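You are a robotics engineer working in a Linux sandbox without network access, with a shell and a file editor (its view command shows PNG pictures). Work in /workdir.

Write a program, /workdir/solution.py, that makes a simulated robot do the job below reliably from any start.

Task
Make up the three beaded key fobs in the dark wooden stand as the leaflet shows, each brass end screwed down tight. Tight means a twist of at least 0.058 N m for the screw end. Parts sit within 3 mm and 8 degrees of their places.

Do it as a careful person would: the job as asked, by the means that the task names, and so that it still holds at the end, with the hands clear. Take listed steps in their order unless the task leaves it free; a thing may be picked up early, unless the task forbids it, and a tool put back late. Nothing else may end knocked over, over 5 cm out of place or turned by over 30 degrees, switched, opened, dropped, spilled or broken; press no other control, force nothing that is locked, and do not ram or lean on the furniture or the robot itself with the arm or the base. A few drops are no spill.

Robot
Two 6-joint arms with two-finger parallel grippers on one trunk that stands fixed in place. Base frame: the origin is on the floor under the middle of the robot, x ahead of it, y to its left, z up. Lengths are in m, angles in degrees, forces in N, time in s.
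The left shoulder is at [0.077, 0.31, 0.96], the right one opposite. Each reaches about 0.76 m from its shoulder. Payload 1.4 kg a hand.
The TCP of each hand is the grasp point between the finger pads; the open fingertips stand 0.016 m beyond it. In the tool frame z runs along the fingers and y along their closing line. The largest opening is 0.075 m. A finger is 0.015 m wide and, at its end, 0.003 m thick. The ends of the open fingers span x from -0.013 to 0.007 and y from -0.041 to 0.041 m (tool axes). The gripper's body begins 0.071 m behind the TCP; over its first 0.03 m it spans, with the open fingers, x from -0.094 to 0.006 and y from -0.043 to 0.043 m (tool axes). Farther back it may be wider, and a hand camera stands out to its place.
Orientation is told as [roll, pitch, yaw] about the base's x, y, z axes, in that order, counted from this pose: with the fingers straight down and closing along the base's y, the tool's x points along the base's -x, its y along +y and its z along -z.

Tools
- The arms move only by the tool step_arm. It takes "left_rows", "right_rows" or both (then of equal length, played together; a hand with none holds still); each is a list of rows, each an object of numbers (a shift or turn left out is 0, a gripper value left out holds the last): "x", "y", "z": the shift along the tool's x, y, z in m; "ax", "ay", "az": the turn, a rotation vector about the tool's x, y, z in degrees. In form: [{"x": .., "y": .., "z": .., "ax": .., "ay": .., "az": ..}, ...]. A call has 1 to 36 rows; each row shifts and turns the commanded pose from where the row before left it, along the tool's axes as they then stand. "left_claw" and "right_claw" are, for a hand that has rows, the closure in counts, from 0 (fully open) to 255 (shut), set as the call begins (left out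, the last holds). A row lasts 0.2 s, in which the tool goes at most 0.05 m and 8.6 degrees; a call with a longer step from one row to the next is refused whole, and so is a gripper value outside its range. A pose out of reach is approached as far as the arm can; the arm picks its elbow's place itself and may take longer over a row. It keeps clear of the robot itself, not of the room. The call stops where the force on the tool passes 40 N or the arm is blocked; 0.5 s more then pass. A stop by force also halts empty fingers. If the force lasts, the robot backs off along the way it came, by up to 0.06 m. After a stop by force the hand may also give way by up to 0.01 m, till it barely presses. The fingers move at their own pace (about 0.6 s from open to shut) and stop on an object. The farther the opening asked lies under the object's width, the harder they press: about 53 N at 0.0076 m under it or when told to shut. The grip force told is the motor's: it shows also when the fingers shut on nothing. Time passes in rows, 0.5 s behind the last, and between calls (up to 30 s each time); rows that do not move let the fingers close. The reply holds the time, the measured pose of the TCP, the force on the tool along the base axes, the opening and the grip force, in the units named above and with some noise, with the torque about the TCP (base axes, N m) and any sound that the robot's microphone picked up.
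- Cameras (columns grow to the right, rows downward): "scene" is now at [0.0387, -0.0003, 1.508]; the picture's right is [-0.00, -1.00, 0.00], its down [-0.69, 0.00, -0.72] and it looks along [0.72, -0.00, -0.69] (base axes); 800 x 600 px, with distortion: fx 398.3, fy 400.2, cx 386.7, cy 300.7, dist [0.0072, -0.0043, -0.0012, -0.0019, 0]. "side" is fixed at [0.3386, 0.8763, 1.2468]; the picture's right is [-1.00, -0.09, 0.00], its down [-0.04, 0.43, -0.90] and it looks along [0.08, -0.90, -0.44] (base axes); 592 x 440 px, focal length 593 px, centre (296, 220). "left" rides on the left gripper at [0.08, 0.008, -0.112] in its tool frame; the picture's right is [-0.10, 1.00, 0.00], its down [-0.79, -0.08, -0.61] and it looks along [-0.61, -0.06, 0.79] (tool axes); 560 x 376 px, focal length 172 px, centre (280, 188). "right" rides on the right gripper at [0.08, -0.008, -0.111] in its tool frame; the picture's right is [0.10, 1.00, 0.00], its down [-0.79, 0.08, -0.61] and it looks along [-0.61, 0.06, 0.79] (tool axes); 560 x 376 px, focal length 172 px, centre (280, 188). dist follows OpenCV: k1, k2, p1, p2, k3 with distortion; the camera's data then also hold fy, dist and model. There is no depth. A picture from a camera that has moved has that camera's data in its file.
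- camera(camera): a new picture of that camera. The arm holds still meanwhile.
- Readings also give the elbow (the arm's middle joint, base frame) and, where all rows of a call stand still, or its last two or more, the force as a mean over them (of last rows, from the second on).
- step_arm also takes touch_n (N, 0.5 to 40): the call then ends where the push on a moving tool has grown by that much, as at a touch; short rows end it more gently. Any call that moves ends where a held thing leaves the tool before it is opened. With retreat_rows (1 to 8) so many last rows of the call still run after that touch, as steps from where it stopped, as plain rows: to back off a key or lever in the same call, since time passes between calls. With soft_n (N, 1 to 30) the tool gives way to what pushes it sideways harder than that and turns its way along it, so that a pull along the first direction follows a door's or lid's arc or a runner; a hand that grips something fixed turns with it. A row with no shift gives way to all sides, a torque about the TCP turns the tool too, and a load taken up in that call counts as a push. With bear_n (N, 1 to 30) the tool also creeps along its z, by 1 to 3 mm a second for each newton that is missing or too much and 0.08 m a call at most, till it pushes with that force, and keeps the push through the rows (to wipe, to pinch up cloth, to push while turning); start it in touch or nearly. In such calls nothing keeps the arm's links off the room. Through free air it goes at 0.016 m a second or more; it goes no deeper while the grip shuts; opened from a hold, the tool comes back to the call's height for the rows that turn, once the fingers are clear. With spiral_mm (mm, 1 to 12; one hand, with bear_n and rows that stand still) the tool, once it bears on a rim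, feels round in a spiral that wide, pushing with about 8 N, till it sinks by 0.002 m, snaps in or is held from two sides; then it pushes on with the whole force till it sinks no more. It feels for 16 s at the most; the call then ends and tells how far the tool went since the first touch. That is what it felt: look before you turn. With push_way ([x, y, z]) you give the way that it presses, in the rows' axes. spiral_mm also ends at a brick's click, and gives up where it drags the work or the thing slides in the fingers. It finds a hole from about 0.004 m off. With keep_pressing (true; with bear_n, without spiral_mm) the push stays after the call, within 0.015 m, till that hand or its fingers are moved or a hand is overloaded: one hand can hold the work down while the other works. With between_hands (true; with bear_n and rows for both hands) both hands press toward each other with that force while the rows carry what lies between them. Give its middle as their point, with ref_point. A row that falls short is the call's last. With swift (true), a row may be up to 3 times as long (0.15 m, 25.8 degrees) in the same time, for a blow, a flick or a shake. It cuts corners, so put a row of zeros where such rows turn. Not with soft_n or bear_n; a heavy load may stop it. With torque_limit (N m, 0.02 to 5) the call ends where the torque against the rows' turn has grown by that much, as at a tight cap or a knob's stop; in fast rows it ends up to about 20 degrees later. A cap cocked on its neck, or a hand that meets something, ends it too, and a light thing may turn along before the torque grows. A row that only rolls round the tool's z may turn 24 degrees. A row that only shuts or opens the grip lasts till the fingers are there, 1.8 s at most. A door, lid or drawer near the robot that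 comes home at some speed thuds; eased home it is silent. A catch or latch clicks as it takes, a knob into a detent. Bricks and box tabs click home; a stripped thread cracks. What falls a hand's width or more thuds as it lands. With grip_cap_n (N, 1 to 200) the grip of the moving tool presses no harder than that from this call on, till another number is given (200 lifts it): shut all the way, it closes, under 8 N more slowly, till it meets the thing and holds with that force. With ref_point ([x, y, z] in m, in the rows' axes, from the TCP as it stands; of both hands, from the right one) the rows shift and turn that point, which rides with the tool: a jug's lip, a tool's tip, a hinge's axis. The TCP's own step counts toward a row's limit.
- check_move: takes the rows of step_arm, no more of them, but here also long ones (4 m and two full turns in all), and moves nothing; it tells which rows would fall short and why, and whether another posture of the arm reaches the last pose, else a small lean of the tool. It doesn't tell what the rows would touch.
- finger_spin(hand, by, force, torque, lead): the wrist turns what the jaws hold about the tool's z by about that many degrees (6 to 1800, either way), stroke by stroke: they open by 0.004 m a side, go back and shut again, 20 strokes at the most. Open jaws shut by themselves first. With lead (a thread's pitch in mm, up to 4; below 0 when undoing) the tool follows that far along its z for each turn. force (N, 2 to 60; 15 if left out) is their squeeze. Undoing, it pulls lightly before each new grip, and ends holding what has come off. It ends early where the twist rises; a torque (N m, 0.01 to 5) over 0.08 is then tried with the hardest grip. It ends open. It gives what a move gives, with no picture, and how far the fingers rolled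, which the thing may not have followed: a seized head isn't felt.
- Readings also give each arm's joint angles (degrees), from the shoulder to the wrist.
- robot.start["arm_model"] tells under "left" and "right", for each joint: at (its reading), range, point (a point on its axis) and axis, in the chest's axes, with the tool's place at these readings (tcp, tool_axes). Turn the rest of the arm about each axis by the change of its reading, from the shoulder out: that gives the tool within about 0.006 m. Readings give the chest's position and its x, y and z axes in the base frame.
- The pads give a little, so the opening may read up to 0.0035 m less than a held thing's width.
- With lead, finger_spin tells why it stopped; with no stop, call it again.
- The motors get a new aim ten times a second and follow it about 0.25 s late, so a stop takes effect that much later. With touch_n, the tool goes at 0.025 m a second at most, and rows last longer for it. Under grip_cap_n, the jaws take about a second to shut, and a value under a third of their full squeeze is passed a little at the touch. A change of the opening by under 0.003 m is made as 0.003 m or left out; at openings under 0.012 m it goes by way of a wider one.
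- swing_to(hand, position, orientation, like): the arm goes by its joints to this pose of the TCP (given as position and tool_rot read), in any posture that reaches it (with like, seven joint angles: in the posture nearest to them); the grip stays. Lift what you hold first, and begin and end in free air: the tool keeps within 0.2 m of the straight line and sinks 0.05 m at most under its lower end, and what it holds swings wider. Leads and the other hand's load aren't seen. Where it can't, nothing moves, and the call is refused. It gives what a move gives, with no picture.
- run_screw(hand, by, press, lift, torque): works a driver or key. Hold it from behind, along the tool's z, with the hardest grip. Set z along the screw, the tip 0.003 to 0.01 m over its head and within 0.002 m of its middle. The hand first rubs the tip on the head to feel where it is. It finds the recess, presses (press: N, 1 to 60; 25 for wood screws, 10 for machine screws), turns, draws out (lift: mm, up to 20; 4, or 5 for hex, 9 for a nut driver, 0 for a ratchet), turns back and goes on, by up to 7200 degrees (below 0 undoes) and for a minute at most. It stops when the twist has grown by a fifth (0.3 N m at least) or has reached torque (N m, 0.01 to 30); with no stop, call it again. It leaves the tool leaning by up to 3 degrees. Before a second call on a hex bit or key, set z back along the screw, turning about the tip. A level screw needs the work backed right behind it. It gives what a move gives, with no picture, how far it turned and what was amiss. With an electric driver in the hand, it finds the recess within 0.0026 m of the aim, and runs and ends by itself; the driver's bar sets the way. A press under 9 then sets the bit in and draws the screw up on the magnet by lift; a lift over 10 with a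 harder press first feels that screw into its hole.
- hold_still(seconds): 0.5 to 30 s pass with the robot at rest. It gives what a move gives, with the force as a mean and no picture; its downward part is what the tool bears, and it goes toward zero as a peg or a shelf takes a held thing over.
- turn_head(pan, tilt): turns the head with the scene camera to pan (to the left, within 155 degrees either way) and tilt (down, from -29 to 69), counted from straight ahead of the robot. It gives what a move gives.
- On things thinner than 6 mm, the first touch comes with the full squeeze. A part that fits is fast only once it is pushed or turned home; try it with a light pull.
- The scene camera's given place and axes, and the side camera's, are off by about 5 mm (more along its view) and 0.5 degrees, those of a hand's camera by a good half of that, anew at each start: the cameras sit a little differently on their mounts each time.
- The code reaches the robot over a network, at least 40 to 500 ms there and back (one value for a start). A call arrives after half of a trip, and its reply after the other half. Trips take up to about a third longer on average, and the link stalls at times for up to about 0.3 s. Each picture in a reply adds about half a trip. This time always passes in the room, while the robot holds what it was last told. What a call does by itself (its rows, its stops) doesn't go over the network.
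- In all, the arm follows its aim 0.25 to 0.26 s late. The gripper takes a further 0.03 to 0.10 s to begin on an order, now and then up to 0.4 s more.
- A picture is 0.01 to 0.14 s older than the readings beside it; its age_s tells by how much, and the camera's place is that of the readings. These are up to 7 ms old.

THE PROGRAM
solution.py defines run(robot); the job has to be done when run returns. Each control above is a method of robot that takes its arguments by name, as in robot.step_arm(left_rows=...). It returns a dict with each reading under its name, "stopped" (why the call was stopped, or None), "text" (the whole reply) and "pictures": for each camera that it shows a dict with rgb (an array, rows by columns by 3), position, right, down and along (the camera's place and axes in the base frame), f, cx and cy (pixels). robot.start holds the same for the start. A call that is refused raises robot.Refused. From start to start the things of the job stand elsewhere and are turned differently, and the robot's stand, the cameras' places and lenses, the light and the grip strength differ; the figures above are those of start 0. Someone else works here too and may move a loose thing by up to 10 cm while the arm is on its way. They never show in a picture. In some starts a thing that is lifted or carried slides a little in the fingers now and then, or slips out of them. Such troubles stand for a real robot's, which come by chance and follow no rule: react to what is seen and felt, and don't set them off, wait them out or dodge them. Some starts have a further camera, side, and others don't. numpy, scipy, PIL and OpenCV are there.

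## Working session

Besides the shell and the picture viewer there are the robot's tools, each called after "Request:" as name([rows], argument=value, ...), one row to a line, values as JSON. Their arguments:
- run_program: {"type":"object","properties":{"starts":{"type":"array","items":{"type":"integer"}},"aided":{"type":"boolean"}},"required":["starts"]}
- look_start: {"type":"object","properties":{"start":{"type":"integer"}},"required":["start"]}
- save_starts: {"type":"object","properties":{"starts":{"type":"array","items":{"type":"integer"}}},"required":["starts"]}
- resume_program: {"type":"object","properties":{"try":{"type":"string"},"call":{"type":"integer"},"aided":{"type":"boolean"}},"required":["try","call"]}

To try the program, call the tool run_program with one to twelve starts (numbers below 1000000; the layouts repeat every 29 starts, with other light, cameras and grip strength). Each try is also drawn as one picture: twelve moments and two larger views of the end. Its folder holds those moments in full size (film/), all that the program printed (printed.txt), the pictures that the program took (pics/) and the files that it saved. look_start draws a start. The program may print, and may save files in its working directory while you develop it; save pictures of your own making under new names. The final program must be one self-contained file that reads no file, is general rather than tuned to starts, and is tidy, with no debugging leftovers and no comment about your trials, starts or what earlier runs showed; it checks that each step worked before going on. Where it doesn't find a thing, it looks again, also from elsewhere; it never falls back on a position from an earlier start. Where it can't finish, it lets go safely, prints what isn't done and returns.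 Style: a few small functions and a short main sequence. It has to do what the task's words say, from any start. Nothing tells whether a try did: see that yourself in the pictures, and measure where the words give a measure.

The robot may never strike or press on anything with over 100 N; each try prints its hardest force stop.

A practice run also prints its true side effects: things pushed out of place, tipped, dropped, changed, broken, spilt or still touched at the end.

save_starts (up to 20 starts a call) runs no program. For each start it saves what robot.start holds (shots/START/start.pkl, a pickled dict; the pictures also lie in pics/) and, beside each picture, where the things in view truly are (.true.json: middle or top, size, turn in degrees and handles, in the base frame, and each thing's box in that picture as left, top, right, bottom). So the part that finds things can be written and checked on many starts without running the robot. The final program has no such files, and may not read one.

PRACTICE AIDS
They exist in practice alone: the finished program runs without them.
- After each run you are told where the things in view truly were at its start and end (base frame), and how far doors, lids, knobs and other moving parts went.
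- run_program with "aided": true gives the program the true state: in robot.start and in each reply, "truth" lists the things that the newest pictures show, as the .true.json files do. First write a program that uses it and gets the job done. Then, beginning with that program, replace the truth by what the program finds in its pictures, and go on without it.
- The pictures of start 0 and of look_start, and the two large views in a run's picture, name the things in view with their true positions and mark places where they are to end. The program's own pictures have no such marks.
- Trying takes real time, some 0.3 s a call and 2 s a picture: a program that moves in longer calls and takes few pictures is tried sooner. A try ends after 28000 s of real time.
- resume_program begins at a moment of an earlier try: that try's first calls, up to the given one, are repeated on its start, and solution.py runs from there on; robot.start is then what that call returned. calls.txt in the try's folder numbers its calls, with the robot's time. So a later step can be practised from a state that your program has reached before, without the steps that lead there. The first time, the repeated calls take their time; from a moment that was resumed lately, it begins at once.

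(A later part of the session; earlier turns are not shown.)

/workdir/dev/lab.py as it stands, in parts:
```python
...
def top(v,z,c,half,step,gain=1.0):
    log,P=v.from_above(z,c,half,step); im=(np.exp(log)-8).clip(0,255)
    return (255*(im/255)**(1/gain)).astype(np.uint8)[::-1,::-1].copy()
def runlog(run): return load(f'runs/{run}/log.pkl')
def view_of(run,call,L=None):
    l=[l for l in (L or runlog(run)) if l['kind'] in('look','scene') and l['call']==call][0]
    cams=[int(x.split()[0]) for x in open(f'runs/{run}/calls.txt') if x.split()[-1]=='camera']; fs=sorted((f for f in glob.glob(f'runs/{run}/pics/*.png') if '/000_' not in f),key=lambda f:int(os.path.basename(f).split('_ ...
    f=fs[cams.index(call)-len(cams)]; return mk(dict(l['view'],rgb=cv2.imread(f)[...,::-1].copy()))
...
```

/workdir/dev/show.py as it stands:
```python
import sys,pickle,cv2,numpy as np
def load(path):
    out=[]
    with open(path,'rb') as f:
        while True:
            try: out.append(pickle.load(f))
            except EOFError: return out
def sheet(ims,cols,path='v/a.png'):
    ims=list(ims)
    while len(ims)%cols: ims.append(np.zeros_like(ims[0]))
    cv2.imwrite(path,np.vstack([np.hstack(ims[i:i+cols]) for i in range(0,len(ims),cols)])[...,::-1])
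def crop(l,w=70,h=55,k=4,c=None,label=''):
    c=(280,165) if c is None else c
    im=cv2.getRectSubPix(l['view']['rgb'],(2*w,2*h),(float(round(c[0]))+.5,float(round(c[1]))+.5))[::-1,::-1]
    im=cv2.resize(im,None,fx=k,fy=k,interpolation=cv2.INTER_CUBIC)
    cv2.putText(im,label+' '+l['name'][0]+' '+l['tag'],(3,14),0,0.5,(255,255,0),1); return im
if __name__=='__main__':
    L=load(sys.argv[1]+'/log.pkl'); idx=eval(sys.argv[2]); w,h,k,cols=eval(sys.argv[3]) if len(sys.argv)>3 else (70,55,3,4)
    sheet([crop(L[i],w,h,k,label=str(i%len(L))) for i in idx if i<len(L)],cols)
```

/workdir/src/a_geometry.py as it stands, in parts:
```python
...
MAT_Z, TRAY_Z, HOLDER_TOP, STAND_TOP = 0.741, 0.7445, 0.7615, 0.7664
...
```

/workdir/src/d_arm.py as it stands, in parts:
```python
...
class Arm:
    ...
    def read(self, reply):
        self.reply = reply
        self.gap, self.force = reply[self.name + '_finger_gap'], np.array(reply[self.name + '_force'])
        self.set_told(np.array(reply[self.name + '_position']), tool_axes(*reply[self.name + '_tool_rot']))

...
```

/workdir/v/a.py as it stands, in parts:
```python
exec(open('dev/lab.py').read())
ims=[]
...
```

Request:
run_program(starts=[14,15,16,17,18,19,30,42,35,37,39,31], aided=true)

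```text
start 14: the program ran to its end; ended at 2267 s after 1500 calls; force stops 0; side effects: none; picture: runs/023_start14/film.png
truly, at the start (base frame, m): bead bar middle [0.486, 0.004, 0.789], turned -90.0 degrees; bead bar middle [0.486, -0.046, 0.789], turned -90.0 degrees; bead bar middle [0.486, -0.096, 0.789], turned -90.0 degrees; black disc bead middle [0.636, 0.29, 0.749], turned 83.0 degrees; orange barrel bead middle [0.47, -0.214, 0.751], turned 69.0 degrees; white disc bead middle [0.503, -0.275, 0.749], turned 69.0 degrees; orange barrel bead middle [0.454, -0.262, 0.751], turned 69.0 degrees; black disc bead middle [0.589, 0.292, 0.749], turned 83.0 degrees; blue barrel bead middle [0.514, -0.233, 0.751], turned 69.0 degrees; white barrel bead middle [0.63, 0.239, 0.751], turned 83.0 degrees; red barrel bead middle [0.583, 0.246, 0.751], turned 83.0 degrees; blue barrel bead middle [0.61, -0.264, 0.751], turned 69.0 degrees; green barrel bead middle [0.531, 0.248, 0.751], turned 83.0 degrees; yellow barrel bead middle [0.588, -0.311, 0.751], turned 69.0 degrees; brown barrel bead middle [0.687, 0.286, 0.751], turned 83.0 degrees; green barrel bead middle [0.56, -0.246, 0.751], turned 69.0 degrees
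truly, at the end (base frame, m): bead bar middle [0.6, 0.085, 0.793], turned -94.0 degrees; bead bar middle [0.6, 0.01, 0.793], turned -93.0 degrees; bead bar middle [0.6, -0.064, 0.793], turned -93.0 degrees; black disc bead middle [0.6, 0.084, 0.776], turned 51.0 degrees; orange barrel bead middle [0.6, 0.085, 0.813], turned 111.0 degrees; white disc bead middle [0.6, 0.085, 0.801], turned 113.0 degrees; orange barrel bead middle [0.6, 0.085, 0.788], turned 113.0 degrees; black disc bead middle [0.601, 0.085, 0.826], turned 52.0 degrees; blue barrel bead middle [0.599, 0.01, 0.823], turned 0.0 degrees; white barrel bead middle [0.6, 0.01, 0.793], turned -22.0 degrees; red barrel bead middle [0.599, 0.01, 0.808], turned -111.0 degrees; blue barrel bead middle [0.6, 0.01, 0.778], turned 32.0 degrees; green barrel bead middle [0.601, -0.064, 0.823], turned -156.0 degrees; yellow barrel bead middle [0.601, -0.064, 0.793], turned 68.0 degrees; brown barrel bead middle [0.601, -0.064, 0.808], turned -24.0 degrees; green barrel bead middle [0.601, -0.064, 0.778], turned 69.0 degrees

start 15: the program ran to its end; ended at 2066 s after 1405 calls; force stops 0; side effects: none; picture: runs/023_start15/film.png
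truly, at the start (base frame, m): bead bar middle [0.416, -0.015, 0.789], turned -125.0 degrees; bead bar middle [0.387, -0.056, 0.789], turned -125.0 degrees; bead bar middle [0.358, -0.097, 0.789], turned -125.0 degrees; black disc bead middle [0.46, 0.274, 0.749], turned 111.0 degrees; orange barrel bead middle [0.341, -0.316, 0.751], turned 99.0 degrees; white disc bead middle [0.399, -0.354, 0.749], turned 99.0 degrees; orange barrel bead middle [0.35, -0.366, 0.751], turned 99.0 degrees; black disc bead middle [0.417, 0.253, 0.749], turned 111.0 degrees; blue barrel bead middle [0.388, -0.312, 0.751], turned 99.0 degrees; white barrel bead middle [0.479, 0.225, 0.751], turned 111.0 degrees; red barrel bead middle [0.434, 0.21, 0.751], turned 111.0 degrees; blue barrel bead middle [0.487, -0.29, 0.751], turned 99.0 degrees; green barrel bead middle [0.387, 0.188, 0.751], turned 111.0 degrees; yellow barrel bead middle [0.491, -0.342, 0.751], turned 99.0 degrees; brown barrel bead middle [0.507, 0.294, 0.751], turned 111.0 degrees; green barrel bead middle [0.434, -0.3, 0.751], turned 99.0 degrees
truly, at the end (base frame, m): bead bar middle [0.296, 0.019, 0.748], turned -52.0 degrees; bead bar middle [0.5, -0.04, 0.793], turned -94.0 degrees; bead bar middle [0.5, 0.035, 0.793], turned -94.0 degrees; black disc bead middle [0.5, 0.035, 0.826], turned 74.0 degrees; orange barrel bead middle [0.5, 0.035, 0.813], turned 131.0 degrees; white disc bead middle [0.5, 0.036, 0.801], turned 152.0 degrees; orange barrel bead middle [0.5, 0.035, 0.788], turned 141.0 degrees; black disc bead middle [0.501, 0.035, 0.776], turned 81.0 degrees; blue barrel bead middle [0.5, -0.04, 0.823], turned 126.0 degrees; white barrel bead middle [0.5, -0.04, 0.793], turned 79.0 degrees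; red barrel bead middle [0.5, -0.04, 0.808], turned 83.0 degrees; blue barrel bead middle [0.5, -0.039, 0.778], turned 126.0 degrees; green barrel bead middle [0.322, 0.04, 0.748], turned -54.0 degrees; yellow barrel bead middle [0.298, 0.021, 0.748], turned 124.0 degrees; brown barrel bead middle [0.31, 0.03, 0.748], turned -55.0 degrees; green barrel bead middle [0.286, 0.012, 0.748], turned 124.0 degrees
brass end 3: the brass end does not catch the thread
brass end 3: the brass end does not catch the thread
brass end 3: the arm was stopped
brass end 3: the fingers did not close on the end
brass end 3: no end is where it was seen
brass end 3: no end is where it was seen
The fobs are not finished: brass end 3 is not done

start 16: the program ran to its end; ended at 2013 s after 1199 calls; force stops 0; side effects: none; picture: runs/023_start16/film.png
truly, at the start (base frame, m): bead bar middle [0.46, -0.103, 0.789], turned -111.0 degrees; bead bar middle [0.442, -0.149, 0.789], turned -111.0 degrees; bead bar middle [0.424, -0.196, 0.789], turned -111.0 degrees; black disc bead middle [0.498, 0.215, 0.749], turned 74.0 degrees; orange barrel bead middle [0.421, -0.319, 0.751], turned 94.0 degrees; white disc bead middle [0.476, -0.361, 0.749], turned 94.0 degrees; orange barrel bead middle [0.426, -0.369, 0.751], turned 94.0 degrees; black disc bead middle [0.451, 0.225, 0.749], turned 74.0 degrees; blue barrel bead middle [0.468, -0.318, 0.751], turned 94.0 degrees; white barrel bead middle [0.484, 0.166, 0.751], turned 74.0 degrees; red barrel bead middle [0.439, 0.18, 0.751], turned 74.0 degrees; blue barrel bead middle [0.569, -0.305, 0.751], turned 94.0 degrees; green barrel bead middle [0.388, 0.19, 0.751], turned 74.0 degrees; yellow barrel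 bead middle [0.568, -0.357, 0.751], turned 94.0 degrees; brown barrel bead middle [0.548, 0.204, 0.751], turned 74.0 degrees; green barrel bead middle [0.516, -0.31, 0.751], turned 94.0 degrees
truly, at the end (base frame, m): bead bar middle [0.55, -0.165, 0.793], turned -94.0 degrees; bead bar middle [0.55, -0.09, 0.793], turned -94.0 degrees; bead bar middle [0.55, -0.015, 0.793], turned -93.0 degrees; black disc bead middle [0.55, -0.015, 0.776], turned 52.0 degrees; orange barrel bead middle [0.55, -0.016, 0.788], turned 122.0 degrees; white disc bead middle [0.55, -0.016, 0.801], turned 145.0 degrees; orange barrel bead middle [0.55, -0.015, 0.813], turned 133.0 degrees; black disc bead middle [0.55, -0.015, 0.826], turned 51.0 degrees; blue barrel bead middle [0.55, -0.09, 0.823], turned 21.0 degrees; white barrel bead middle [0.55, -0.09, 0.793], turned 1.0 degrees; red barrel bead middle [0.55, -0.09, 0.808], turned -48.0 degrees; blue barrel bead middle [0.55, -0.09, 0.778], turned 91.0 degrees; green barrel bead middle [0.55, -0.165, 0.823], turned 8.0 degrees; yellow barrel bead middle [0.55, -0.165, 0.793], turned 101.0 degrees; brown barrel bead middle [0.55, -0.165, 0.808], turned -13.0 degrees; green barrel bead middle [0.55, -0.165, 0.778], turned 100.0 degrees

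start 17: the program ran to its end; ended at 2337 s after 1273 calls; force stops 0; side effects: none; picture: runs/023_start17/film.png
truly, at the start (base frame, m): bead bar middle [0.44, -0.008, 0.789], turned -79.0 degrees; bead bar middle [0.45, -0.057, 0.789], turned -79.0 degrees; bead bar middle [0.459, -0.106, 0.789], turned -79.0 degrees; black disc bead middle [0.492, 0.304, 0.749], turned 112.0 degrees; orange barrel bead middle [0.429, -0.212, 0.751], turned 83.0 degrees; white disc bead middle [0.476, -0.264, 0.749], turned 83.0 degrees; orange barrel bead middle [0.425, -0.262, 0.751], turned 83.0 degrees; black disc bead middle [0.449, 0.283, 0.749], turned 112.0 degrees; blue barrel bead middle [0.476, -0.221, 0.751], turned 83.0 degrees; white barrel bead middle [0.511, 0.257, 0.751], turned 112.0 degrees; red barrel bead middle [0.467, 0.24, 0.751], turned 112.0 degrees; blue barrel bead middle [0.577, -0.227, 0.751], turned 83.0 degrees; green barrel bead middle [0.42, 0.217, 0.751], turned 112.0 degrees; yellow barrel bead middle [0.566, -0.278, 0.751], turned 83.0 degrees; brown barrel bead middle [0.539, 0.326, 0.751], turned 112.0 degrees; green barrel bead middle [0.524, -0.222, 0.751], turned 83.0 degrees
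truly, at the end (base frame, m): bead bar middle [0.55, 0.085, 0.793], turned -94.0 degrees; bead bar middle [0.55, 0.01, 0.793], turned -94.0 degrees; bead bar middle [0.55, -0.065, 0.793], turned -93.0 degrees; black disc bead middle [0.55, 0.085, 0.776], turned 79.0 degrees; orange barrel bead middle [0.55, 0.085, 0.788], turned 103.0 degrees; white disc bead middle [0.55, 0.085, 0.801], turned 89.0 degrees; orange barrel bead middle [0.55, 0.085, 0.813], turned 103.0 degrees; black disc bead middle [0.55, 0.085, 0.826], turned 78.0 degrees; blue barrel bead middle [0.55, 0.01, 0.823], turned -1.0 degrees; white barrel bead middle [0.55, 0.01, 0.793], turned 73.0 degrees; red barrel bead middle [0.55, 0.01, 0.808], turned 75.0 degrees; blue barrel bead middle [0.55, 0.01, 0.778], turned 93.0 degrees; green barrel bead middle [0.55, -0.065, 0.823], turned 91.0 degrees; yellow barrel bead middle [0.55, -0.065, 0.793], turned 106.0 degrees; brown barrel bead middle [0.55, -0.065, 0.808], turned 77.0 degrees; green barrel bead middle [0.551, -0.065, 0.778], turned 100.0 degrees
bead 5 of fob 1: that is no black disc bead
brass end 2: the arm was stopped

start 18: the program ran to its end; ended at 2285 s after 1298 calls; force stops 0; side effects: none; picture: runs/023_start18/film.png
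truly, at the start (base frame, m): bead bar middle [0.466, -0.015, 0.789], turned -63.0 degrees; bead bar middle [0.489, -0.059, 0.789], turned -63.0 degrees; bead bar middle [0.512, -0.104, 0.789], turned -63.0 degrees; black disc bead middle [0.576, 0.209, 0.749], turned 82.0 degrees; orange barrel bead middle [0.463, -0.316, 0.751], turned 87.0 degrees; white disc bead middle [0.513, -0.365, 0.749], turned 87.0 degrees; orange barrel bead middle [0.462, -0.367, 0.751], turned 87.0 degrees; black disc bead middle [0.528, 0.213, 0.749], turned 82.0 degrees; blue barrel bead middle [0.51, -0.321, 0.751], turned 87.0 degrees; white barrel bead middle [0.568, 0.158, 0.751], turned 82.0 degrees; red barrel bead middle [0.522, 0.167, 0.751], turned 82.0 degrees; blue barrel bead middle [0.611, -0.32, 0.751], turned 87.0 degrees; green barrel bead middle [0.47, 0.17, 0.751], turned 82.0 degrees; yellow barrel bead middle [0.604, -0.371, 0.751], turned 87.0 degrees; brown barrel bead middle [0.627, 0.204, 0.751], turned 82.0 degrees; green barrel bead middle [0.558, -0.319, 0.751], turned 87.0 degrees
truly, at the end (base frame, m): bead bar middle [0.6, -0.015, 0.793], turned -94.0 degrees; bead bar middle [0.6, -0.09, 0.793], turned -94.0 degrees; bead bar middle [0.6, -0.164, 0.793], turned -94.0 degrees; black disc bead middle [0.6, -0.015, 0.776], turned 58.0 degrees; orange barrel bead middle [0.599, -0.015, 0.788], turned 111.0 degrees; white disc bead middle [0.6, -0.015, 0.801], turned 105.0 degrees; orange barrel bead middle [0.599, -0.015, 0.813], turned 123.0 degrees; black disc bead middle [0.6, -0.015, 0.826], turned 58.0 degrees; blue barrel bead middle [0.601, -0.09, 0.823], turned 107.0 degrees; white barrel bead middle [0.601, -0.09, 0.793], turned 59.0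 degrees; red barrel bead middle [0.601, -0.09, 0.808], turned 31.0 degrees; blue barrel bead middle [0.601, -0.09, 0.778], turned 104.0 degrees; green barrel bead middle [0.6, -0.165, 0.823], turned 43.0 degrees; yellow barrel bead middle [0.6, -0.164, 0.793], turned 101.0 degrees; brown barrel bead middle [0.6, -0.165, 0.808], turned 30.0 degrees; green barrel bead middle [0.6, -0.165, 0.778], turned 97.0 degrees

start 19: the program ran to its end; ended at 2037 s after 1227 calls; force stops 0; side effects: none; picture: runs/023_start19/film.png
truly, at the start (base frame, m): bead bar middle [0.448, 0.075, 0.789], turned -86.0 degrees; bead bar middle [0.452, 0.026, 0.789], turned -86.0 degrees; bead bar middle [0.456, -0.024, 0.789], turned -86.0 degrees; black disc bead middle [0.586, 0.287, 0.749], turned 89.0 degrees; orange barrel bead middle [0.399, -0.275, 0.751], turned 86.0 degrees; white disc bead middle [0.448, -0.324, 0.749], turned 86.0 degrees; orange barrel bead middle [0.398, -0.325, 0.751], turned 86.0 degrees; black disc bead middle [0.539, 0.285, 0.749], turned 89.0 degrees; blue barrel bead middle [0.446, -0.281, 0.751], turned 86.0 degrees; white barrel bead middle [0.585, 0.236, 0.751], turned 89.0 degrees; red barrel bead middle [0.538, 0.238, 0.751], turned 89.0 degrees; blue barrel bead middle [0.547, -0.281, 0.751], turned 86.0 degrees; green barrel bead middle [0.486, 0.235, 0.751], turned 89.0 degrees; yellow barrel bead middle [0.54, -0.333, 0.751], turned 86.0 degrees; brown barrel bead middle [0.637, 0.289, 0.751], turned 89.0 degrees; green barrel bead middle [0.494, -0.28, 0.751], turned 86.0 degrees
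truly, at the end (base frame, m): bead bar middle [0.55, 0.035, 0.793], turned -94.0 degrees; bead bar middle [0.55, -0.114, 0.793], turned -94.0 degrees; bead bar middle [0.55, -0.04, 0.793], turned -94.0 degrees; black disc bead middle [0.55, 0.034, 0.776], turned 54.0 degrees; orange barrel bead middle [0.55, 0.035, 0.788], turned 110.0 degrees; white disc bead middle [0.551, 0.034, 0.801], turned 97.0 degrees; orange barrel bead middle [0.55, 0.034, 0.813], turned 122.0 degrees; black disc bead middle [0.551, 0.034, 0.826], turned 55.0 degrees; blue barrel bead middle [0.55, -0.04, 0.823], turned 75.0 degrees; white barrel bead middle [0.55, -0.04, 0.793], turned 50.0 degrees; red barrel bead middle [0.55, -0.04, 0.808], turned 36.0 degrees; blue barrel bead middle [0.55, -0.04, 0.778], turned 109.0 degrees; green barrel bead middle [0.551, -0.114, 0.823], turned 45.0 degrees; yellow barrel bead middle [0.551, -0.115, 0.793], turned 108.0 degrees; brown barrel bead middle [0.551, -0.115, 0.808], turned 50.0 degrees; green barrel bead middle [0.55, -0.115, 0.778], turned 97.0 degrees

start 30: the program ran to its end; ended at 2332 s after 1328 calls; force stops 0; side effects: none; picture: runs/023_start30/film.png
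truly, at the start (base frame, m): bead bar middle [0.505, -0.128, 0.789], turned -64.0 degrees; bead bar middle [0.527, -0.173, 0.789], turned -64.0 degrees; bead bar middle [0.55, -0.218, 0.789], turned -64.0 degrees; black disc bead middle [0.611, 0.14, 0.749], turned 76.0 degrees; orange barrel bead middle [0.488, -0.444, 0.751], turned 115.0 degrees; white disc bead middle [0.555, -0.463, 0.749], turned 115.0 degrees; orange barrel bead middle [0.511, -0.488, 0.751], turned 115.0 degrees; black disc bead middle [0.564, 0.148, 0.749], turned 76.0 degrees; blue barrel bead middle [0.532, -0.426, 0.751], turned 115.0 degrees; white barrel bead middle [0.598, 0.09, 0.751], turned 76.0 degrees; red barrel bead middle [0.553, 0.103, 0.751], turned 76.0 degrees; blue barrel bead middle [0.621, -0.378, 0.751], turned 115.0 degrees; green barrel bead middle [0.502, 0.111, 0.751], turned 76.0 degrees; yellow barrel bead middle [0.639, -0.427, 0.751], turned 115.0 degrees; brown barrel bead middle [0.661, 0.129, 0.751], turned 76.0 degrees; green barrel bead middle [0.574, -0.402, 0.751], turned 115.0 degrees
truly, at the end (base frame, m): bead bar middle [0.65, -0.065, 0.793], turned -93.0 degrees; bead bar middle [0.65, -0.14, 0.793], turned -94.0 degrees; bead bar middle [0.65, -0.215, 0.793], turned -94.0 degrees; black disc bead middle [0.65, -0.065, 0.826], turned 45.0 degrees; orange barrel bead middle [0.65, -0.065, 0.813], turned 160.0 degrees; white disc bead middle [0.65, -0.065, 0.801], turned 154.0 degrees; orange barrel bead middle [0.65, -0.065, 0.788], turned 162.0 degrees; black disc bead middle [0.65, -0.065, 0.776], turned 50.0 degrees; blue barrel bead middle [0.65, -0.139, 0.778], turned 132.0 degrees; white barrel bead middle [0.65, -0.14, 0.793], turned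 40.0 degrees; red barrel bead middle [0.65, -0.139, 0.808], turned 27.0 degrees; blue barrel bead middle [0.65, -0.139, 0.823], turned 57.0 degrees; green barrel bead middle [0.65, -0.215, 0.823], turned -143.0 degrees; yellow barrel bead middle [0.65, -0.216, 0.793], turned 96.0 degrees; brown barrel bead middle [0.65, -0.216, 0.808], turned -5.0 degrees; green barrel bead middle [0.65, -0.216, 0.778], turned 108.0 degrees

start 42: the program ran to its end; ended at 2274 s after 1257 calls; force stops 0; side effects: none; picture: runs/023_start42/film.png
truly, at the start (base frame, m): bead bar middle [0.451, 0.128, 0.789], turned -61.0 degrees; bead bar middle [0.475, 0.084, 0.789], turned -61.0 degrees; bead bar middle [0.499, 0.04, 0.789], turned -61.0 degrees; black disc bead middle [0.535, 0.3, 0.749], turned 90.0 degrees; orange barrel bead middle [0.556, -0.249, 0.751], turned 82.0 degrees; white disc bead middle [0.601, -0.302, 0.749], turned 82.0 degrees; orange barrel bead middle [0.551, -0.299, 0.751], turned 82.0 degrees; black disc bead middle [0.488, 0.297, 0.749], turned 90.0 degrees; blue barrel bead middle [0.603, -0.258, 0.751], turned 82.0 degrees; white barrel bead middle [0.535, 0.248, 0.751], turned 90.0 degrees; red barrel bead middle [0.488, 0.25, 0.751], turned 90.0 degrees; blue barrel bead middle [0.703, -0.266, 0.751], turned 82.0 degrees; green barrel bead middle [0.436, 0.246, 0.751], turned 90.0 degrees; yellow barrel bead middle [0.692, -0.317, 0.751], turned 82.0 degrees; brown barrel bead middle [0.587, 0.302, 0.751], turned 90.0 degrees; green barrel bead middle [0.65, -0.26, 0.751], turned 82.0 degrees
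truly, at the end (base frame, m): bead bar middle [0.6, 0.085, 0.793], turned -94.0 degrees; bead bar middle [0.6, -0.065, 0.793], turned -94.0 degrees; bead bar middle [0.6, 0.01, 0.793], turned -94.0 degrees; black disc bead middle [0.6, 0.085, 0.776], turned 57.0 degrees; orange barrel bead middle [0.6, 0.085, 0.813], turned 102.0 degrees; white disc bead middle [0.599, 0.085, 0.801], turned 108.0 degrees; orange barrel bead middle [0.6, 0.085, 0.788], turned 106.0 degrees; black disc bead middle [0.6, 0.085, 0.826], turned -13.0 degrees; blue barrel bead middle [0.6, 0.01, 0.778], turned 97.0 degrees; white barrel bead middle [0.6, 0.009, 0.793], turned 32.0 degrees; red barrel bead middle [0.6, 0.01, 0.808], turned -10.0 degrees; blue barrel bead middle [0.6, 0.01, 0.823], turned -165.0 degrees; green barrel bead middle [0.6, -0.065, 0.823], turned 173.0 degrees; yellow barrel bead middle [0.6, -0.064, 0.793], turned 75.0 degrees; brown barrel bead middle [0.6, -0.064, 0.808], turned 27.0 degrees; green barrel bead middle [0.6, -0.064, 0.778], turned 77.0 degrees

start 35: the program ran to its end; ended at 2369 s after 1214 calls; force stops 0; side effects: none; picture: runs/023_start35/film.png
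truly, at the start (base frame, m): bead bar middle [0.536, -0.062, 0.789], turned -87.0 degrees; bead bar middle [0.538, -0.112, 0.789], turned -87.0 degrees; bead bar middle [0.541, -0.162, 0.789], turned -87.0 degrees; black disc bead middle [0.525, 0.275, 0.749], turned 102.0 degrees; orange barrel bead middle [0.476, -0.288, 0.751], turned 70.0 degrees; white disc bead middle [0.509, -0.349, 0.749], turned 70.0 degrees; orange barrel bead middle [0.461, -0.336, 0.751], turned 70.0 degrees; black disc bead middle [0.479, 0.262, 0.749], turned 102.0 degrees; blue barrel bead middle [0.52, -0.307, 0.751], turned 70.0 degrees; white barrel bead middle [0.536, 0.225, 0.751], turned 102.0 degrees; red barrel bead middle [0.49, 0.217, 0.751], turned 102.0 degrees; blue barrel bead middle [0.617, -0.335, 0.751], turned 70.0 degrees; green barrel bead middle [0.44, 0.202, 0.751], turned 102.0 degrees; yellow barrel bead middle [0.595, -0.382, 0.751], turned 70.0 degrees; brown barrel bead middle [0.575, 0.289, 0.751], turned 102.0 degrees; green barrel bead middle [0.566, -0.318, 0.751], turned 70.0 degrees
truly, at the end (base frame, m): bead bar middle [0.6, 0.035, 0.793], turned -94.0 degrees; bead bar middle [0.6, -0.115, 0.793], turned -94.0 degrees; bead bar middle [0.6, -0.04, 0.793], turned -94.0 degrees; black disc bead middle [0.601, 0.036, 0.826], turned 78.0 degrees; orange barrel bead middle [0.6, 0.035, 0.813], turned 91.0 degrees; white disc bead middle [0.6, 0.036, 0.801], turned 94.0 degrees; orange barrel bead middle [0.6, 0.036, 0.788], turned 97.0 degrees; black disc bead middle [0.6, 0.035, 0.776], turned 74.0 degrees; blue barrel bead middle [0.6, -0.041, 0.823], turned 92.0 degrees; white barrel bead middle [0.6, -0.04, 0.793], turned 73.0 degrees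; red barrel bead middle [0.6, -0.041, 0.808], turned 79.0 degrees; blue barrel bead middle [0.601, -0.041, 0.778], turned 94.0 degrees; green barrel bead middle [0.601, -0.115, 0.823], turned 63.0 degrees; yellow barrel bead middle [0.601, -0.115, 0.793], turned 89.0 degrees; brown barrel bead middle [0.6, -0.115, 0.808], turned 38.0 degrees; green barrel bead middle [0.6, -0.115, 0.778], turned 85.0 degrees

start 37: the program ran to its end; ended at 2114 s after 1258 calls; force stops 0; side effects: fob bar on the floor; fob end on the floor; fob bead c1 on the floor; fob bead c2 on the floor; fob bead c3 on the floor; fob bead c4 on the floor; picture: runs/023_start37/film.png
truly, at the start (base frame, m): bead bar middle [0.339, -0.004, 0.789], turned -93.0 degrees; bead bar middle [0.336, -0.054, 0.789], turned -93.0 degrees; bead bar middle [0.334, -0.104, 0.789], turned -93.0 degrees; black disc bead middle [0.431, 0.24, 0.749], turned 108.0 degrees; orange barrel bead middle [0.47, -0.286, 0.751], turned 98.0 degrees; white disc bead middle [0.528, -0.324, 0.749], turned 98.0 degrees; orange barrel bead middle [0.479, -0.335, 0.751], turned 98.0 degrees; black disc bead middle [0.387, 0.222, 0.749], turned 108.0 degrees; blue barrel bead middle [0.517, -0.281, 0.751], turned 98.0 degrees; white barrel bead middle [0.447, 0.191, 0.751], turned 108.0 degrees; red barrel bead middle [0.401, 0.178, 0.751], turned 108.0 degrees; blue barrel bead middle [0.616, -0.261, 0.751], turned 98.0 degrees; green barrel bead middle [0.353, 0.159, 0.751], turned 108.0 degrees; yellow barrel bead middle [0.619, -0.313, 0.751], turned 98.0 degrees; brown barrel bead middle [0.479, 0.257, 0.751], turned 108.0 degrees; green barrel bead middle [0.564, -0.27, 0.751], turned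 98.0 degrees
truly, at the end (base frame, m): bead bar middle [0.5, -0.04, 0.793], turned -94.0 degrees; bead bar middle [0.243, -0.127, 0.029], turned 81.0 degrees; bead bar middle [0.5, 0.035, 0.793], turned -94.0 degrees; black disc bead middle [0.501, 0.036, 0.826], turned 12.0 degrees; orange barrel bead middle [0.5, 0.035, 0.813], turned 125.0 degrees; white disc bead middle [0.5, 0.035, 0.801], turned 144.0 degrees; orange barrel bead middle [0.501, 0.035, 0.788], turned 133.0 degrees; black disc bead middle [0.5, 0.035, 0.776], turned 82.0 degrees; blue barrel bead middle [0.5, -0.04, 0.823], turned 124.0 degrees; white barrel bead middle [0.5, -0.04, 0.793], turned 83.0 degrees; red barrel bead middle [0.5, -0.04, 0.808], turned 83.0 degrees; blue barrel bead middle [0.5, -0.04, 0.778], turned 134.0 degrees; green barrel bead middle [0.232, -0.127, 0.034], turned -69.0 degrees; yellow barrel bead middle [0.246, -0.128, 0.027], turned -92.0 degrees; brown barrel bead middle [0.26, -0.128, 0.021], turned -74.0 degrees; green barrel bead middle [0.273, -0.129, 0.014], turned -95.0 degrees
bead 1 of fob 2: no barrel is where it was seen
brass end 3: the brass end does not catch the thread
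brass end 3: no end is where it was seen
brass end 3: no end is where it was seen
brass end 3: no end is where it was seen
brass end 3: no end is where it was seen
brass end 3: no end is where it was seen
The fobs are not finished: brass end 3 is not done

start 39: the program ran to its end; ended at 1793 s after 1109 calls; force stops 0; side effects: none; picture: runs/023_start39/film.png
truly, at the start (base frame, m): bead bar middle [0.392, -0.02, 0.789], turned -105.0 degrees; bead bar middle [0.378, -0.068, 0.789], turned -105.0 degrees; bead bar middle [0.365, -0.116, 0.789], turned -105.0 degrees; black disc bead middle [0.431, 0.188, 0.749], turned 85.0 degrees; orange barrel bead middle [0.452, -0.335, 0.751], turned 87.0 degrees; white disc bead middle [0.501, -0.384, 0.749], turned 87.0 degrees; orange barrel bead middle [0.451, -0.385, 0.751], turned 87.0 degrees; black disc bead middle [0.384, 0.188, 0.749], turned 85.0 degrees; blue barrel bead middle [0.499, -0.34, 0.751], turned 87.0 degrees; white barrel bead middle [0.427, 0.137, 0.751], turned 85.0 degrees; red barrel bead middle [0.38, 0.142, 0.751], turned 85.0 degrees; blue barrel bead middle [0.6, -0.34, 0.751], turned 87.0 degrees; green barrel bead middle [0.328, 0.143, 0.751], turned 85.0 degrees; yellow barrel bead middle [0.593, -0.392, 0.751], turned 87.0 degrees; brown barrel bead middle [0.482, 0.186, 0.751], turned 85.0 degrees; green barrel bead middle [0.547, -0.339, 0.751], turned 87.0 degrees
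truly, at the end (base frame, m): bead bar middle [0.5, -0.165, 0.793], turned -94.0 degrees; bead bar middle [0.5, -0.015, 0.793], turned -94.0 degrees; bead bar middle [0.5, -0.09, 0.793], turned -94.0 degrees; black disc bead middle [0.5, -0.015, 0.776], turned 64.0 degrees; orange barrel bead middle [0.501, -0.016, 0.788], turned 126.0 degrees; white disc bead middle [0.501, -0.016, 0.801], turned 150.0 degrees; orange barrel bead middle [0.501, -0.016, 0.813], turned 132.0 degrees; black disc bead middle [0.501, -0.016, 0.826], turned 65.0 degrees; blue barrel bead middle [0.501, -0.09, 0.823], turned 118.0 degrees; white barrel bead middle [0.501, -0.089, 0.793], turned 64.0 degrees; red barrel bead middle [0.501, -0.09, 0.808], turned 54.0 degrees; blue barrel bead middle [0.501, -0.09, 0.778], turned 115.0 degrees; green barrel bead middle [0.5, -0.165, 0.778], turned 42.0 degrees; yellow barrel bead middle [0.501, -0.165, 0.793], turned 119.0 degrees; brown barrel bead middle [0.5, -0.165, 0.808], turned 53.0 degrees; green barrel bead middle [0.5, -0.165, 0.823], turned 111.0 degrees

start 31: the program ran to its end; ended at 1126 s after 1060 calls; force stops 0; side effects: none; picture: runs/023_start31/film.png
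truly, at the start (base frame, m): bead bar middle [0.455, 0.033, 0.789], turned -89.0 degrees; bead bar middle [0.456, -0.017, 0.789], turned -89.0 degrees; bead bar middle [0.458, -0.067, 0.789], turned -89.0 degrees; black disc bead middle [0.568, 0.224, 0.749], turned 77.0 degrees; orange barrel bead middle [0.465, -0.265, 0.751], turned 77.0 degrees; white disc bead middle [0.505, -0.322, 0.749], turned 77.0 degrees; orange barrel bead middle [0.455, -0.314, 0.751], turned 77.0 degrees; black disc bead middle [0.521, 0.231, 0.749], turned 77.0 degrees; blue barrel bead middle [0.51, -0.278, 0.751], turned 77.0 degrees; white barrel bead middle [0.556, 0.174, 0.751], turned 77.0 degrees; red barrel bead middle [0.511, 0.186, 0.751], turned 77.0 degrees; blue barrel bead middle [0.61, -0.296, 0.751], turned 77.0 degrees; green barrel bead middle [0.459, 0.194, 0.751], turned 77.0 degrees; yellow barrel bead middle [0.594, -0.345, 0.751], turned 77.0 degrees; brown barrel bead middle [0.618, 0.215, 0.751], turned 77.0 degrees; green barrel bead middle [0.558, -0.285, 0.751], turned 77.0 degrees
truly, at the end (base frame, m): bead bar middle [0.6, -0.165, 0.793], turned -90.0 degrees; bead bar middle [0.6, -0.09, 0.793], turned -90.0 degrees; bead bar middle [0.6, -0.015, 0.793], turned -90.0 degrees; black disc bead middle [0.601, -0.015, 0.776], turned 59.0 degrees; orange barrel bead middle [0.6, -0.015, 0.813], turned 103.0 degrees; white disc bead middle [0.601, -0.015, 0.801], turned 101.0 degrees; orange barrel bead middle [0.6, -0.015, 0.788], turned 107.0 degrees; black disc bead middle [0.601, -0.015, 0.826], turned 58.0 degrees; blue barrel bead middle [0.6, -0.09, 0.823], turned 100.0 degrees; white barrel bead middle [0.601, -0.09, 0.793], turned 35.0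 degrees; red barrel bead middle [0.6, -0.089, 0.808], turned 29.0 degrees; blue barrel bead middle [0.601, -0.09, 0.778], turned 101.0 degrees; green barrel bead middle [0.6, -0.165, 0.823], turned 36.0 degrees; yellow barrel bead middle [0.6, -0.165, 0.793], turned 94.0 degrees; brown barrel bead middle [0.6, -0.165, 0.808], turned 11.0 degrees; green barrel bead middle [0.6, -0.166, 0.778], turned 88.0 degrees
bead 2 of fob 2: that is no white barrel bead
bead 2 of fob 3: the fingers met something
bead 2 of fob 3: the fingers met something
bead 3 of fob 3: the fingers met something
bead 3 of fob 3: no barrel is where it was seen
brass end 1: the holder is not to be seen
brass end 1: the holder is not to be seen
brass end 1: the holder is not to be seen
brass end 1: the holder is not to be seen
brass end 1: the holder is not to be seen
brass end 1: the holder is not to be seen
The fobs are not finished: brass end 1 is not done
```

```bash
cd /workdir; for s in 15 37; do echo "#### $s"; awk '/===== brass end 3/{f=1} f' runs/023_start$s/notes.txt | grep -v trace | cut -c1-130 | head -24; done; echo "### 17"; awk '/===== brass end 2/{f=1} f' runs/023_start17/notes.txt | cut -c1-230 | head -24
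```

```text
#### 15
===== brass end 3 t 1592.7 1223.7
call 995 offset [8.95 6.1  0.  ] 40
survey #998 holder (array([383.82, -42.59]), -34.9) yellow purple
plan right cost 1.2 [388.36 -11.62 761.5 ] headings 42 24 tilt 31 hold 0.005 
  sight #1001 end score 0.88 [1.5 1.5 0. ] 
  sight #1003 end score 0.88 [1.7 1.5 0. ] 
held [ 6.46  0.   18.7 ] aside 0.9277 gap 0.0152
first stroke 61.0 -19.0 31.0
  in hand #1016 end score 0.88 [0.  0.5 0. ] 
  in hand #1018 end score 0.81 [0. 0. 0.] 
  in hand #1022 end score 0.85 [ 0.  -0.2  0.2] 
  in hand #1027 end score 0.83 [0.  0.3 1.1] 
set on [ 3.9   1.64 -0.43] [ -8.63  -5.6  -10.95]
turned [-1.54  0.17 -4.5 ]
  pull #1046 barrel score 0.73 [7.1 0.  2.7] truth green [ 3.7  0.2 -7. ] tilt 3
  in hand #1050 end score 0.85 [ 0.   0.1 -0.1] 
  in hand #1052 end score 0.84 [ 0.  -0.   0.6] 
set on [ 2.74  0.37 12.57] [-8.67 -6.22 -9.33]
turned [ 0.61  1.06 12.26]
  pull #1067 barrel score 0.65 [8.7 0.  3. ] truth yellow [12.7  7.2  4. ] tilt 2
  in hand #1071 end score 0.84 [0.  0.2 0.3] 
  in hand #1073 end score 0.83 [ 0.   0.  -0.4] 
set on [ 3.84  3.34 12.65] [-7.11 -4.98 -9.65]
turned [ 1.11 -2.54 12.25]
#### 37
===== brass end 3 t 1822.3 1485.2
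call 1047 offset [11.    0.85  0.  ] 40
survey #1050 holder (array([337.16, -54.96]), -2.5) yellow purple
plan right cost 1.3 [322.2  -76.32 761.5 ] headings 42 24 tilt 31 hold 0.005 
  sight #1053 end score 0.76 [-0.8  1.9  0. ] 
  sight #1056 end score 0.72 [-0.9  1.9  0. ] 
held [ 7.3   0.   19.13] aside 0.5153 gap 0.0153
first stroke 61.0 -19.0 31.0
  in hand #1068 end score 0.81 [0.  0.3 0.3] 
  in hand #1070 end score 0.77 [0.  0.1 0.5] 
  in hand #1074 end score 0.76 [ 0.  -0.   0.5] 
  in hand #1076 end score 0.72 [0.  0.  0.6] 
set on [ 2.07  0.05 -0.32] [-5.19  0.08 -9.31]
turned [-1.   -0.34 -4.08]
  pull #1089 barrel score 0.65 [7.5 0.  0.4] truth green [ 2.4  0.1 -7. ] tilt 2
  in hand #1093 end score 0.71 [ 0.   0.1 -0.8] 
  in hand #1096 end score 0.70 [ 0.   0.4 -0.9] 
set on [ 1.62 -1.01 12.77] [-6.73 -3.48 -9.31]
turned [ 0.38  1.12 12.21]
  pull #1109 barrel score 0.62 [ 5.8  0.  -5.8] truth yellow [13.4  7.1  7. ] tilt 1
  in hand #1113 end score 0.71 [ 0.  -0.1  0. ] 
  in hand #1116 end score 0.71 [ 0.   0.1 -0.7] 
set on [ 4.13  3.28 12.71] [-6.74 -3.68 -9.21]
turned [ 6.65  0.11 11.84]
### 17
===== brass end 2 t 1005.9 1453.6
call 945 offset [ 7.65 -3.    0.  ] 40
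survey #948 holder (array([444.59, -63.17]), 11.9) yellow purple
plan left cost 1.2 [425.12 -38.65 761.5 ] headings -42 -30 tilt 31 hold 0.005 
  sight #952 end score 0.76 [0.4 0.6 0. ] 
  sight #955 end score 0.73 [0.7 0.7 0. ] 
   trace (0.4 1.8 7.7|-1 -1 -0) (1.6 0.5 5.7|-2 -0 -1) (0.2 0.1 3.2|-2 -0 -1) (-1.0 1.2 -1.9|-1 -2 2)
held [ 5.67  0.   18.9 ] aside 0.1961 gap 0.0153
first stroke 14.5 -65.5 31.0
STOPPED stopped in row 7 (left hand): the held thing left the tool; the commanded pose is now the measured one
TROUBLE brass end 2 the arm was stopped
===== brass end 2 t 1485.8 1493.5
call 968 offset [ 7.65 -3.    0.  ] 40
survey #970 holder (array([444.51, -63.18]), 11.9) yellow purple
plan left cost 1.3 [435.34 -87.59 761.5 ] headings -48 -30 tilt 31 hold 0.005 
  sight #974 end score 0.71 [-0.3  0.8  0. ] 
  sight #977 end score 0.71 [-0.1  0.8  0. ] 
   trace (-0.2 0.6 7.6|-0 -0 1) (-0.6 0.1 5.1|0 -0 1) (0.3 0.4 2.1|-0 -1 2) (-0.7 0.3 -1.4|1 -1 3)
held [ 6.53 -0.   18.23] aside -0.5481 gap 0.0153
first stroke 14.5 -65.5 31.0
  in hand #990 end score 0.78 [ 0.  -0.   0.1] 
  in hand #993 end score 0.80 [ 0.  -0.   0.2] 
  in hand #998 end score 0.73 [0.  0.  0.1] 
  in hand #1001 end score 0.70 [0.  0.  0.3] 
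```

```bash
cd /workdir && grep -h "^survey\|TROUBLE\|^colour white" runs/023_start31/notes.txt | cut -c1-170; grep -B7 "fingers met" runs/023_start31/notes.txt | cut -c1-200 | head -30; grep -B6 "TROUBLE bead" runs/023_start17/notes.txt | cut -c1-200
```

```text
survey #55 holder (array([428.75, -17.92]), 1.7) orange green orange yellow white red blue black white green black yellow purple blue brown
survey #103 holder (array([427.85, -17.93]), 1.6) green orange orange yellow white red blue black white green black yellow purple blue brown
survey #202 holder (array([424.01, -18.06]), -4.5) green orange orange yellow white red blue black white green black yellow purple blue brown
survey #326 holder None yellow yellow yellow brown green orange brown yellow orange yellow white red blue black white green black yellow purple blue brown
survey #366 holder None yellow yellow yellow brown green orange brown yellow orange yellow white red blue black white green yellow purple blue brown
survey #402 holder None yellow yellow yellow brown orange green brown yellow orange yellow white red blue black white green yellow purple brown
survey #442 holder None yellow yellow yellow brown green orange brown yellow orange yellow white red blue black white yellow purple brown
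survey #480 holder None yellow yellow yellow brown green brown yellow orange yellow white red blue black white yellow purple brown
colour white barrel [ 0.09 -0.14  0.08] white 0.7689107
survey #515 holder None white yellow yellow yellow brown green brown yellow orange yellow white red blue black yellow purple brown
colour white barrel [0.02 0.   0.16] white 1.232194
TROUBLE bead 2 of fob 2 that is no white barrel bead
survey #528 holder None white yellow yellow yellow brown green brown yellow orange yellow white red blue black yellow purple brown
colour white barrel [0.01 0.02 0.26] white 0.8006721
survey #568 holder None yellow yellow yellow brown green brown yellow orange yellow white red blue black yellow purple brown
TROUBLE bead 2 of fob 3 the fingers met something
survey #587 holder None yellow yellow yellow brown green brown brown orange yellow white red blue black yellow purple brown
TROUBLE bead 2 of fob 3 the fingers met something
survey #606 holder (array([427.  , -17.25]), 0.0) green orange yellow white red blue black yellow purple brown
survey #648 holder None yellow yellow yellow green brown brown brown orange yellow white red blue black purple brown
colour white disc [0.02 0.   0.55] white 0.86163026
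survey #689 holder None yellow yellow yellow green brown brown brown orange yellow red blue black purple brown
survey #722 holder None red yellow yellow yellow green brown brown brown orange yellow blue black purple brown
survey #763 holder None yellow yellow yellow green brown brown brown orange yellow blue black purple brown
TROUBLE bead 3 of fob 3 the fingers met something
survey #781 holder None yellow yellow yellow green brown brown brown orange yellow blue black purple brown
TROUBLE bead 3 of fob 3 no barrel is where it was seen
survey #795 holder (array([424.55, -16.37]), -2.3) green orange yellow blue black purple brown
survey #831 holder (array([424.55, -16.37]), -2.3) brown green orange yellow blue black purple
survey #871 holder None yellow yellow yellow green yellow yellow yellow orange yellow blue black purple
survey #915 holder None yellow yellow yellow green yellow yellow yellow yellow blue black purple
survey #952 holder (array([424.66, -18.55]), -3.8) green yellow black purple
survey #995 holder None yellow yellow yellow yellow yellow yellow yellow black purple
survey #1036 holder None yellow yellow yellow yellow yellow yellow yellow purple
TROUBLE brass end 1 the holder is not to be seen
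survey #1040 holder None yellow yellow yellow yellow yellow yellow yellow purple
TROUBLE brass end 1 the holder is not to be seen
survey #1044 holder None yellow yellow yellow brown brown brown yellow purple
TROUBLE brass end 1 the holder is not to be seen
survey #1048 holder None yellow yellow yellow brown brown brown yellow purple
TROUBLE brass end 1 the holder is not to be seen
survey #1052 holder None yellow yellow yellow brown brown brown yellow purple
TROUBLE brass end 1 the holder is not to be seen
survey #1056 holder None yellow yellow yellow brown brown brown yellow purple
TROUBLE brass end 1 the holder is not to be seen
call 564 offset [-17.3  -0.2   0. ] 33
survey #568 holder None yellow yellow yellow brown green brown yellow orange yellow white red blue black yellow purple brown
plan right cost 6.6 [428.5 -42.  744.5] headings 72 12 tilt 28 hold 0.0035 
  sight #572 barrel score 0.77 [-13.7  16.5   0. ] truth black [-168.9  -10.3  -26.9] tilt 0
  sight #575 barrel score 0.54 [-13.   16.5   0. ] truth black [-168.2  -10.3  -26.9] tilt 0
colour yellow barrel [ 0.51 -1.47 -0.97] yellow 0.90827787
   trace (0.0 0.3 14.0|-0 -1 -2) (1.7 1.0 14.6|-2 -1 -5) (1.5 1.0 13.7|-2 -2 -6) (1.6 1.1 13.9|-3 -3 -9) (1.5 1.6 14.1|-4 -4 -12)
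TROUBLE bead 2 of fob 3 the fingers met something
--
call 585 offset [-17.3  -0.2   0. ] 33
survey #587 holder None yellow yellow yellow brown green brown brown orange yellow white red blue black yellow purple brown
plan right cost 4.8 [427.    9.  744.5] headings 72 12 tilt 28 hold 0.0035 
  sight #591 barrel score 0.81 [-12.4  14.5   0. ] truth green [ -27.1 -170.3    0.1] tilt 0
  sight #594 barrel score 0.51 [-12.2  14.5   0. ] truth green [ -26.9 -170.3    0.1] tilt 0
colour yellow barrel [ 0.5  -1.57 -0.88] yellow 0.8881952
   trace (0.5 0.8 14.4|-0 -1 -3) (0.7 0.6 14.2|-1 -1 -5) (1.4 1.2 14.1|-2 -2 -7) (1.6 1.2 14.1|-3 -2 -10) (1.6 1.2 13.8|-4 -3 -12)
TROUBLE bead 2 of fob 3 the fingers met something
--
call 759 offset [-17.3  -0.2   0. ] 42
survey #763 holder None yellow yellow yellow green brown brown brown orange yellow blue black purple brown
plan right cost 0.0 [445.   33.  744.5] headings 42 12 tilt 31 hold 0.0035 
  sight #767 barrel score 0.42 [-5.   1.5  0. ] truth green [  -1.7 -159.3    0.1] tilt 0
  sight #769 barrel score 0.47 [-4.9  1.4  0. ] truth green [  -1.6 -159.4    0.1] tilt 0
colour brown barrel [ 0.29 -0.46 -0.03] brown 0.8752779
   trace (0.1 0.5 15.0|-0 -0 -3) (1.3 0.8 14.8|-1 -1 -5) (1.9 1.4 14.5|-3 -2 -7) (2.3 1.2 14.4|-4 -2 -10) (2.5 1.9 14.1|-6 -4 -12)
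TROUBLE bead 3 of fob 3 the fingers met something
call 738 offset [ 7.65 -3.    0.  ] 40
survey #742 holder (array([444.61, -63.17]), 11.9) yellow black purple
plan left cost 0.0 [453.5 281.5 744.5] headings -0 -24 tilt 31 hold 0.0025 
  sight #746 disc score 0.88 [ 3.3 -0.9  0. ] truth black [0.1 0.6 0.1] tilt 0
  sight #749 disc score 0.88 [ 3.5 -1.   0. ] truth black [0.3 0.5 0.1] tilt 0
colour black disc [ 0.06 -0.04  0.05] white 0.855397
TROUBLE bead 5 of fob 1 that is no black disc bead
```

```bash
cd /workdir && cat > /tmp/v1.py <<'E'
exec(open('dev/lab.py').read())
ims=[]
for run,calls in (('023_start15',(1046,1050,1052)),('023_start37',(1089,1093,1096))):
    L=runlog(run)
    for c in calls:
        v=view_of(run,c,L); im=cv2.resize(v.rgb[::-1,::-1][150:330,215:345],None,fx=3,fy=3,interpolation=cv2.INTER_CUBIC); cv2.putText(im,run[9:]+' %d'%c,(3,14),0,0.5,(255,255,0),1); ims.append(im)
sheet([cv2.resize(i,None,fx=.66,fy=.66,interpolation=cv2.INTER_AREA) for i in ims],6,'v/b.png')
ims=[]
L=runlog('023_start17')
for c in (948,970):
    ims.append(cv2.resize(top(view_of('023_start17',c,L),HOLDER_TOP,(0.445,-0.063),(0.06,0.11),0.0005),(514,280)))
L=runlog('023_start31'); ims.append(cv2.resize(top(view_of('023_start31',1036,L),HOLDER_TOP,(0.43,-0.017),(0.06,0.11),0.0005),(514,280)))
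a=np.hstack(ims); b=cv2.imread('v/b.png')[...,::-1]; w=min(a.shape[1],b.shape[1]); sheet([np.vstack([b[:,:w],a[:,:w]])],1)
E
OMP_NUM_THREADS=1 python3 /tmp/v1.py; grep -h "pull #" runs/023_*/notes.txt | sed 's/[][]/ /g' | awk '{printf "%s %s %s/%s; ", $3,$5,$8,$6}'; sed -n 960,970p runs/023_start17/calls.txt | tr '\n' ';'; awk '/===== brass end 3/{f=1} f' runs/023_start17/notes.txt | cut -c1-230 | head -8
```

```text
disc 0.79 9.7/7.4; barrel 0.83 7./5.8; barrel 0.76 9.4/7.5; disc 0.73 5.3/5.3; barrel 0.75 4.3/6.4; barrel 0.73 2.7/7.1; barrel 0.65 3./8.7; barrel 0.62 2.3/5.7; barrel 0.66 2.8/6.4; barrel 0.67 3.3/6.8; barrel 0.52 -4.2/5.7; barrel 0.64 -5./7.2; barrel 0.64 -2.5/6.6; barrel 0.65 -4.8/6.9; barrel 0.65 -5.1/5.6; barrel 0.60 -4.4/6.3; barrel 0.65 -2.1/8.5; disc 0.77 7.6/7.2; barrel 0.74 6.8/6.6; barrel 0.73 8.1/8.6; disc 0.71 6.6/6.4; barrel 0.70 6.4/9.1; barrel 0.71 4.4/6.9; disc 0.72 1.5/6.6; disc 0.74 9.2/8.; barrel 0.78 10.9/10.3; barrel 0.74 3.8/5.1; disc 0.74 8.1/7.6; barrel 0.76 5.1/7.2; barrel 0.71 6.7/7.2; disc 0.85 6.1/7.9; barrel 0.72 6.7/5.7; barrel 0.72 5.6/4.9; disc 0.80 9.1/7.5; barrel 0.76 7.3/7.1; barrel 0.76 3.8/6.3; disc 0.70 8.9/7.1; barrel 0.73 8.5/9.4; barrel 0.65 0.4/7.5; barrel 0.62 -5.8/5.8; barrel 0.71 2.1/5.1; barrel 0.57 -3.2/6.8; barrel 0.56 -4.3/7.; barrel 0.56 -4.6/7.2; disc 0.77 5.8/6.8; barrel 0.74 4.4/6.; barrel 0.76 2.8/4.8; disc 0.82 5.5/5.2; barrel 0.84 9.5/8.1; barrel 0.64 9.6/7.; 960 1476.7 s step_arm;961 1480.3 s step_arm;962 1480.7 s camera;963 1481.2 s camera;964 1484.3 s step_arm;965 1485.8 s step_arm;966 1487.5 s step_arm;967 1489.3 s step_arm;968 1493.5 s step_arm;969 1494.9 s turn_head;970 1495.3 s camera;===== brass end 3 t 1926.5 1573.1
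call 1125 offset [ 7.65 -3.    0.  ] 40
survey #1128 holder (array([444.44, -63.2 ]), 11.9) yellow purple
plan right cost 1.3 [424.97 -38.68 761.5 ] headings 36 24 tilt 31 hold 0.005 
  sight #1132 end score 0.78 [-8.7  2.8  0. ] 
  sight #1135 end score 0.83 [-8.3  2.9  0. ] 
   trace (-0.1 -1.0 8.7|0 1 2) (1.1 0.1 8.0|-1 0 -0) (0.5 -0.6 6.3|-1 1 -1) (-1.5 -2.5 1.1|1 3 2)
held [ 8.12 -0.   20.52] aside -0.0011 gap 0.015
```

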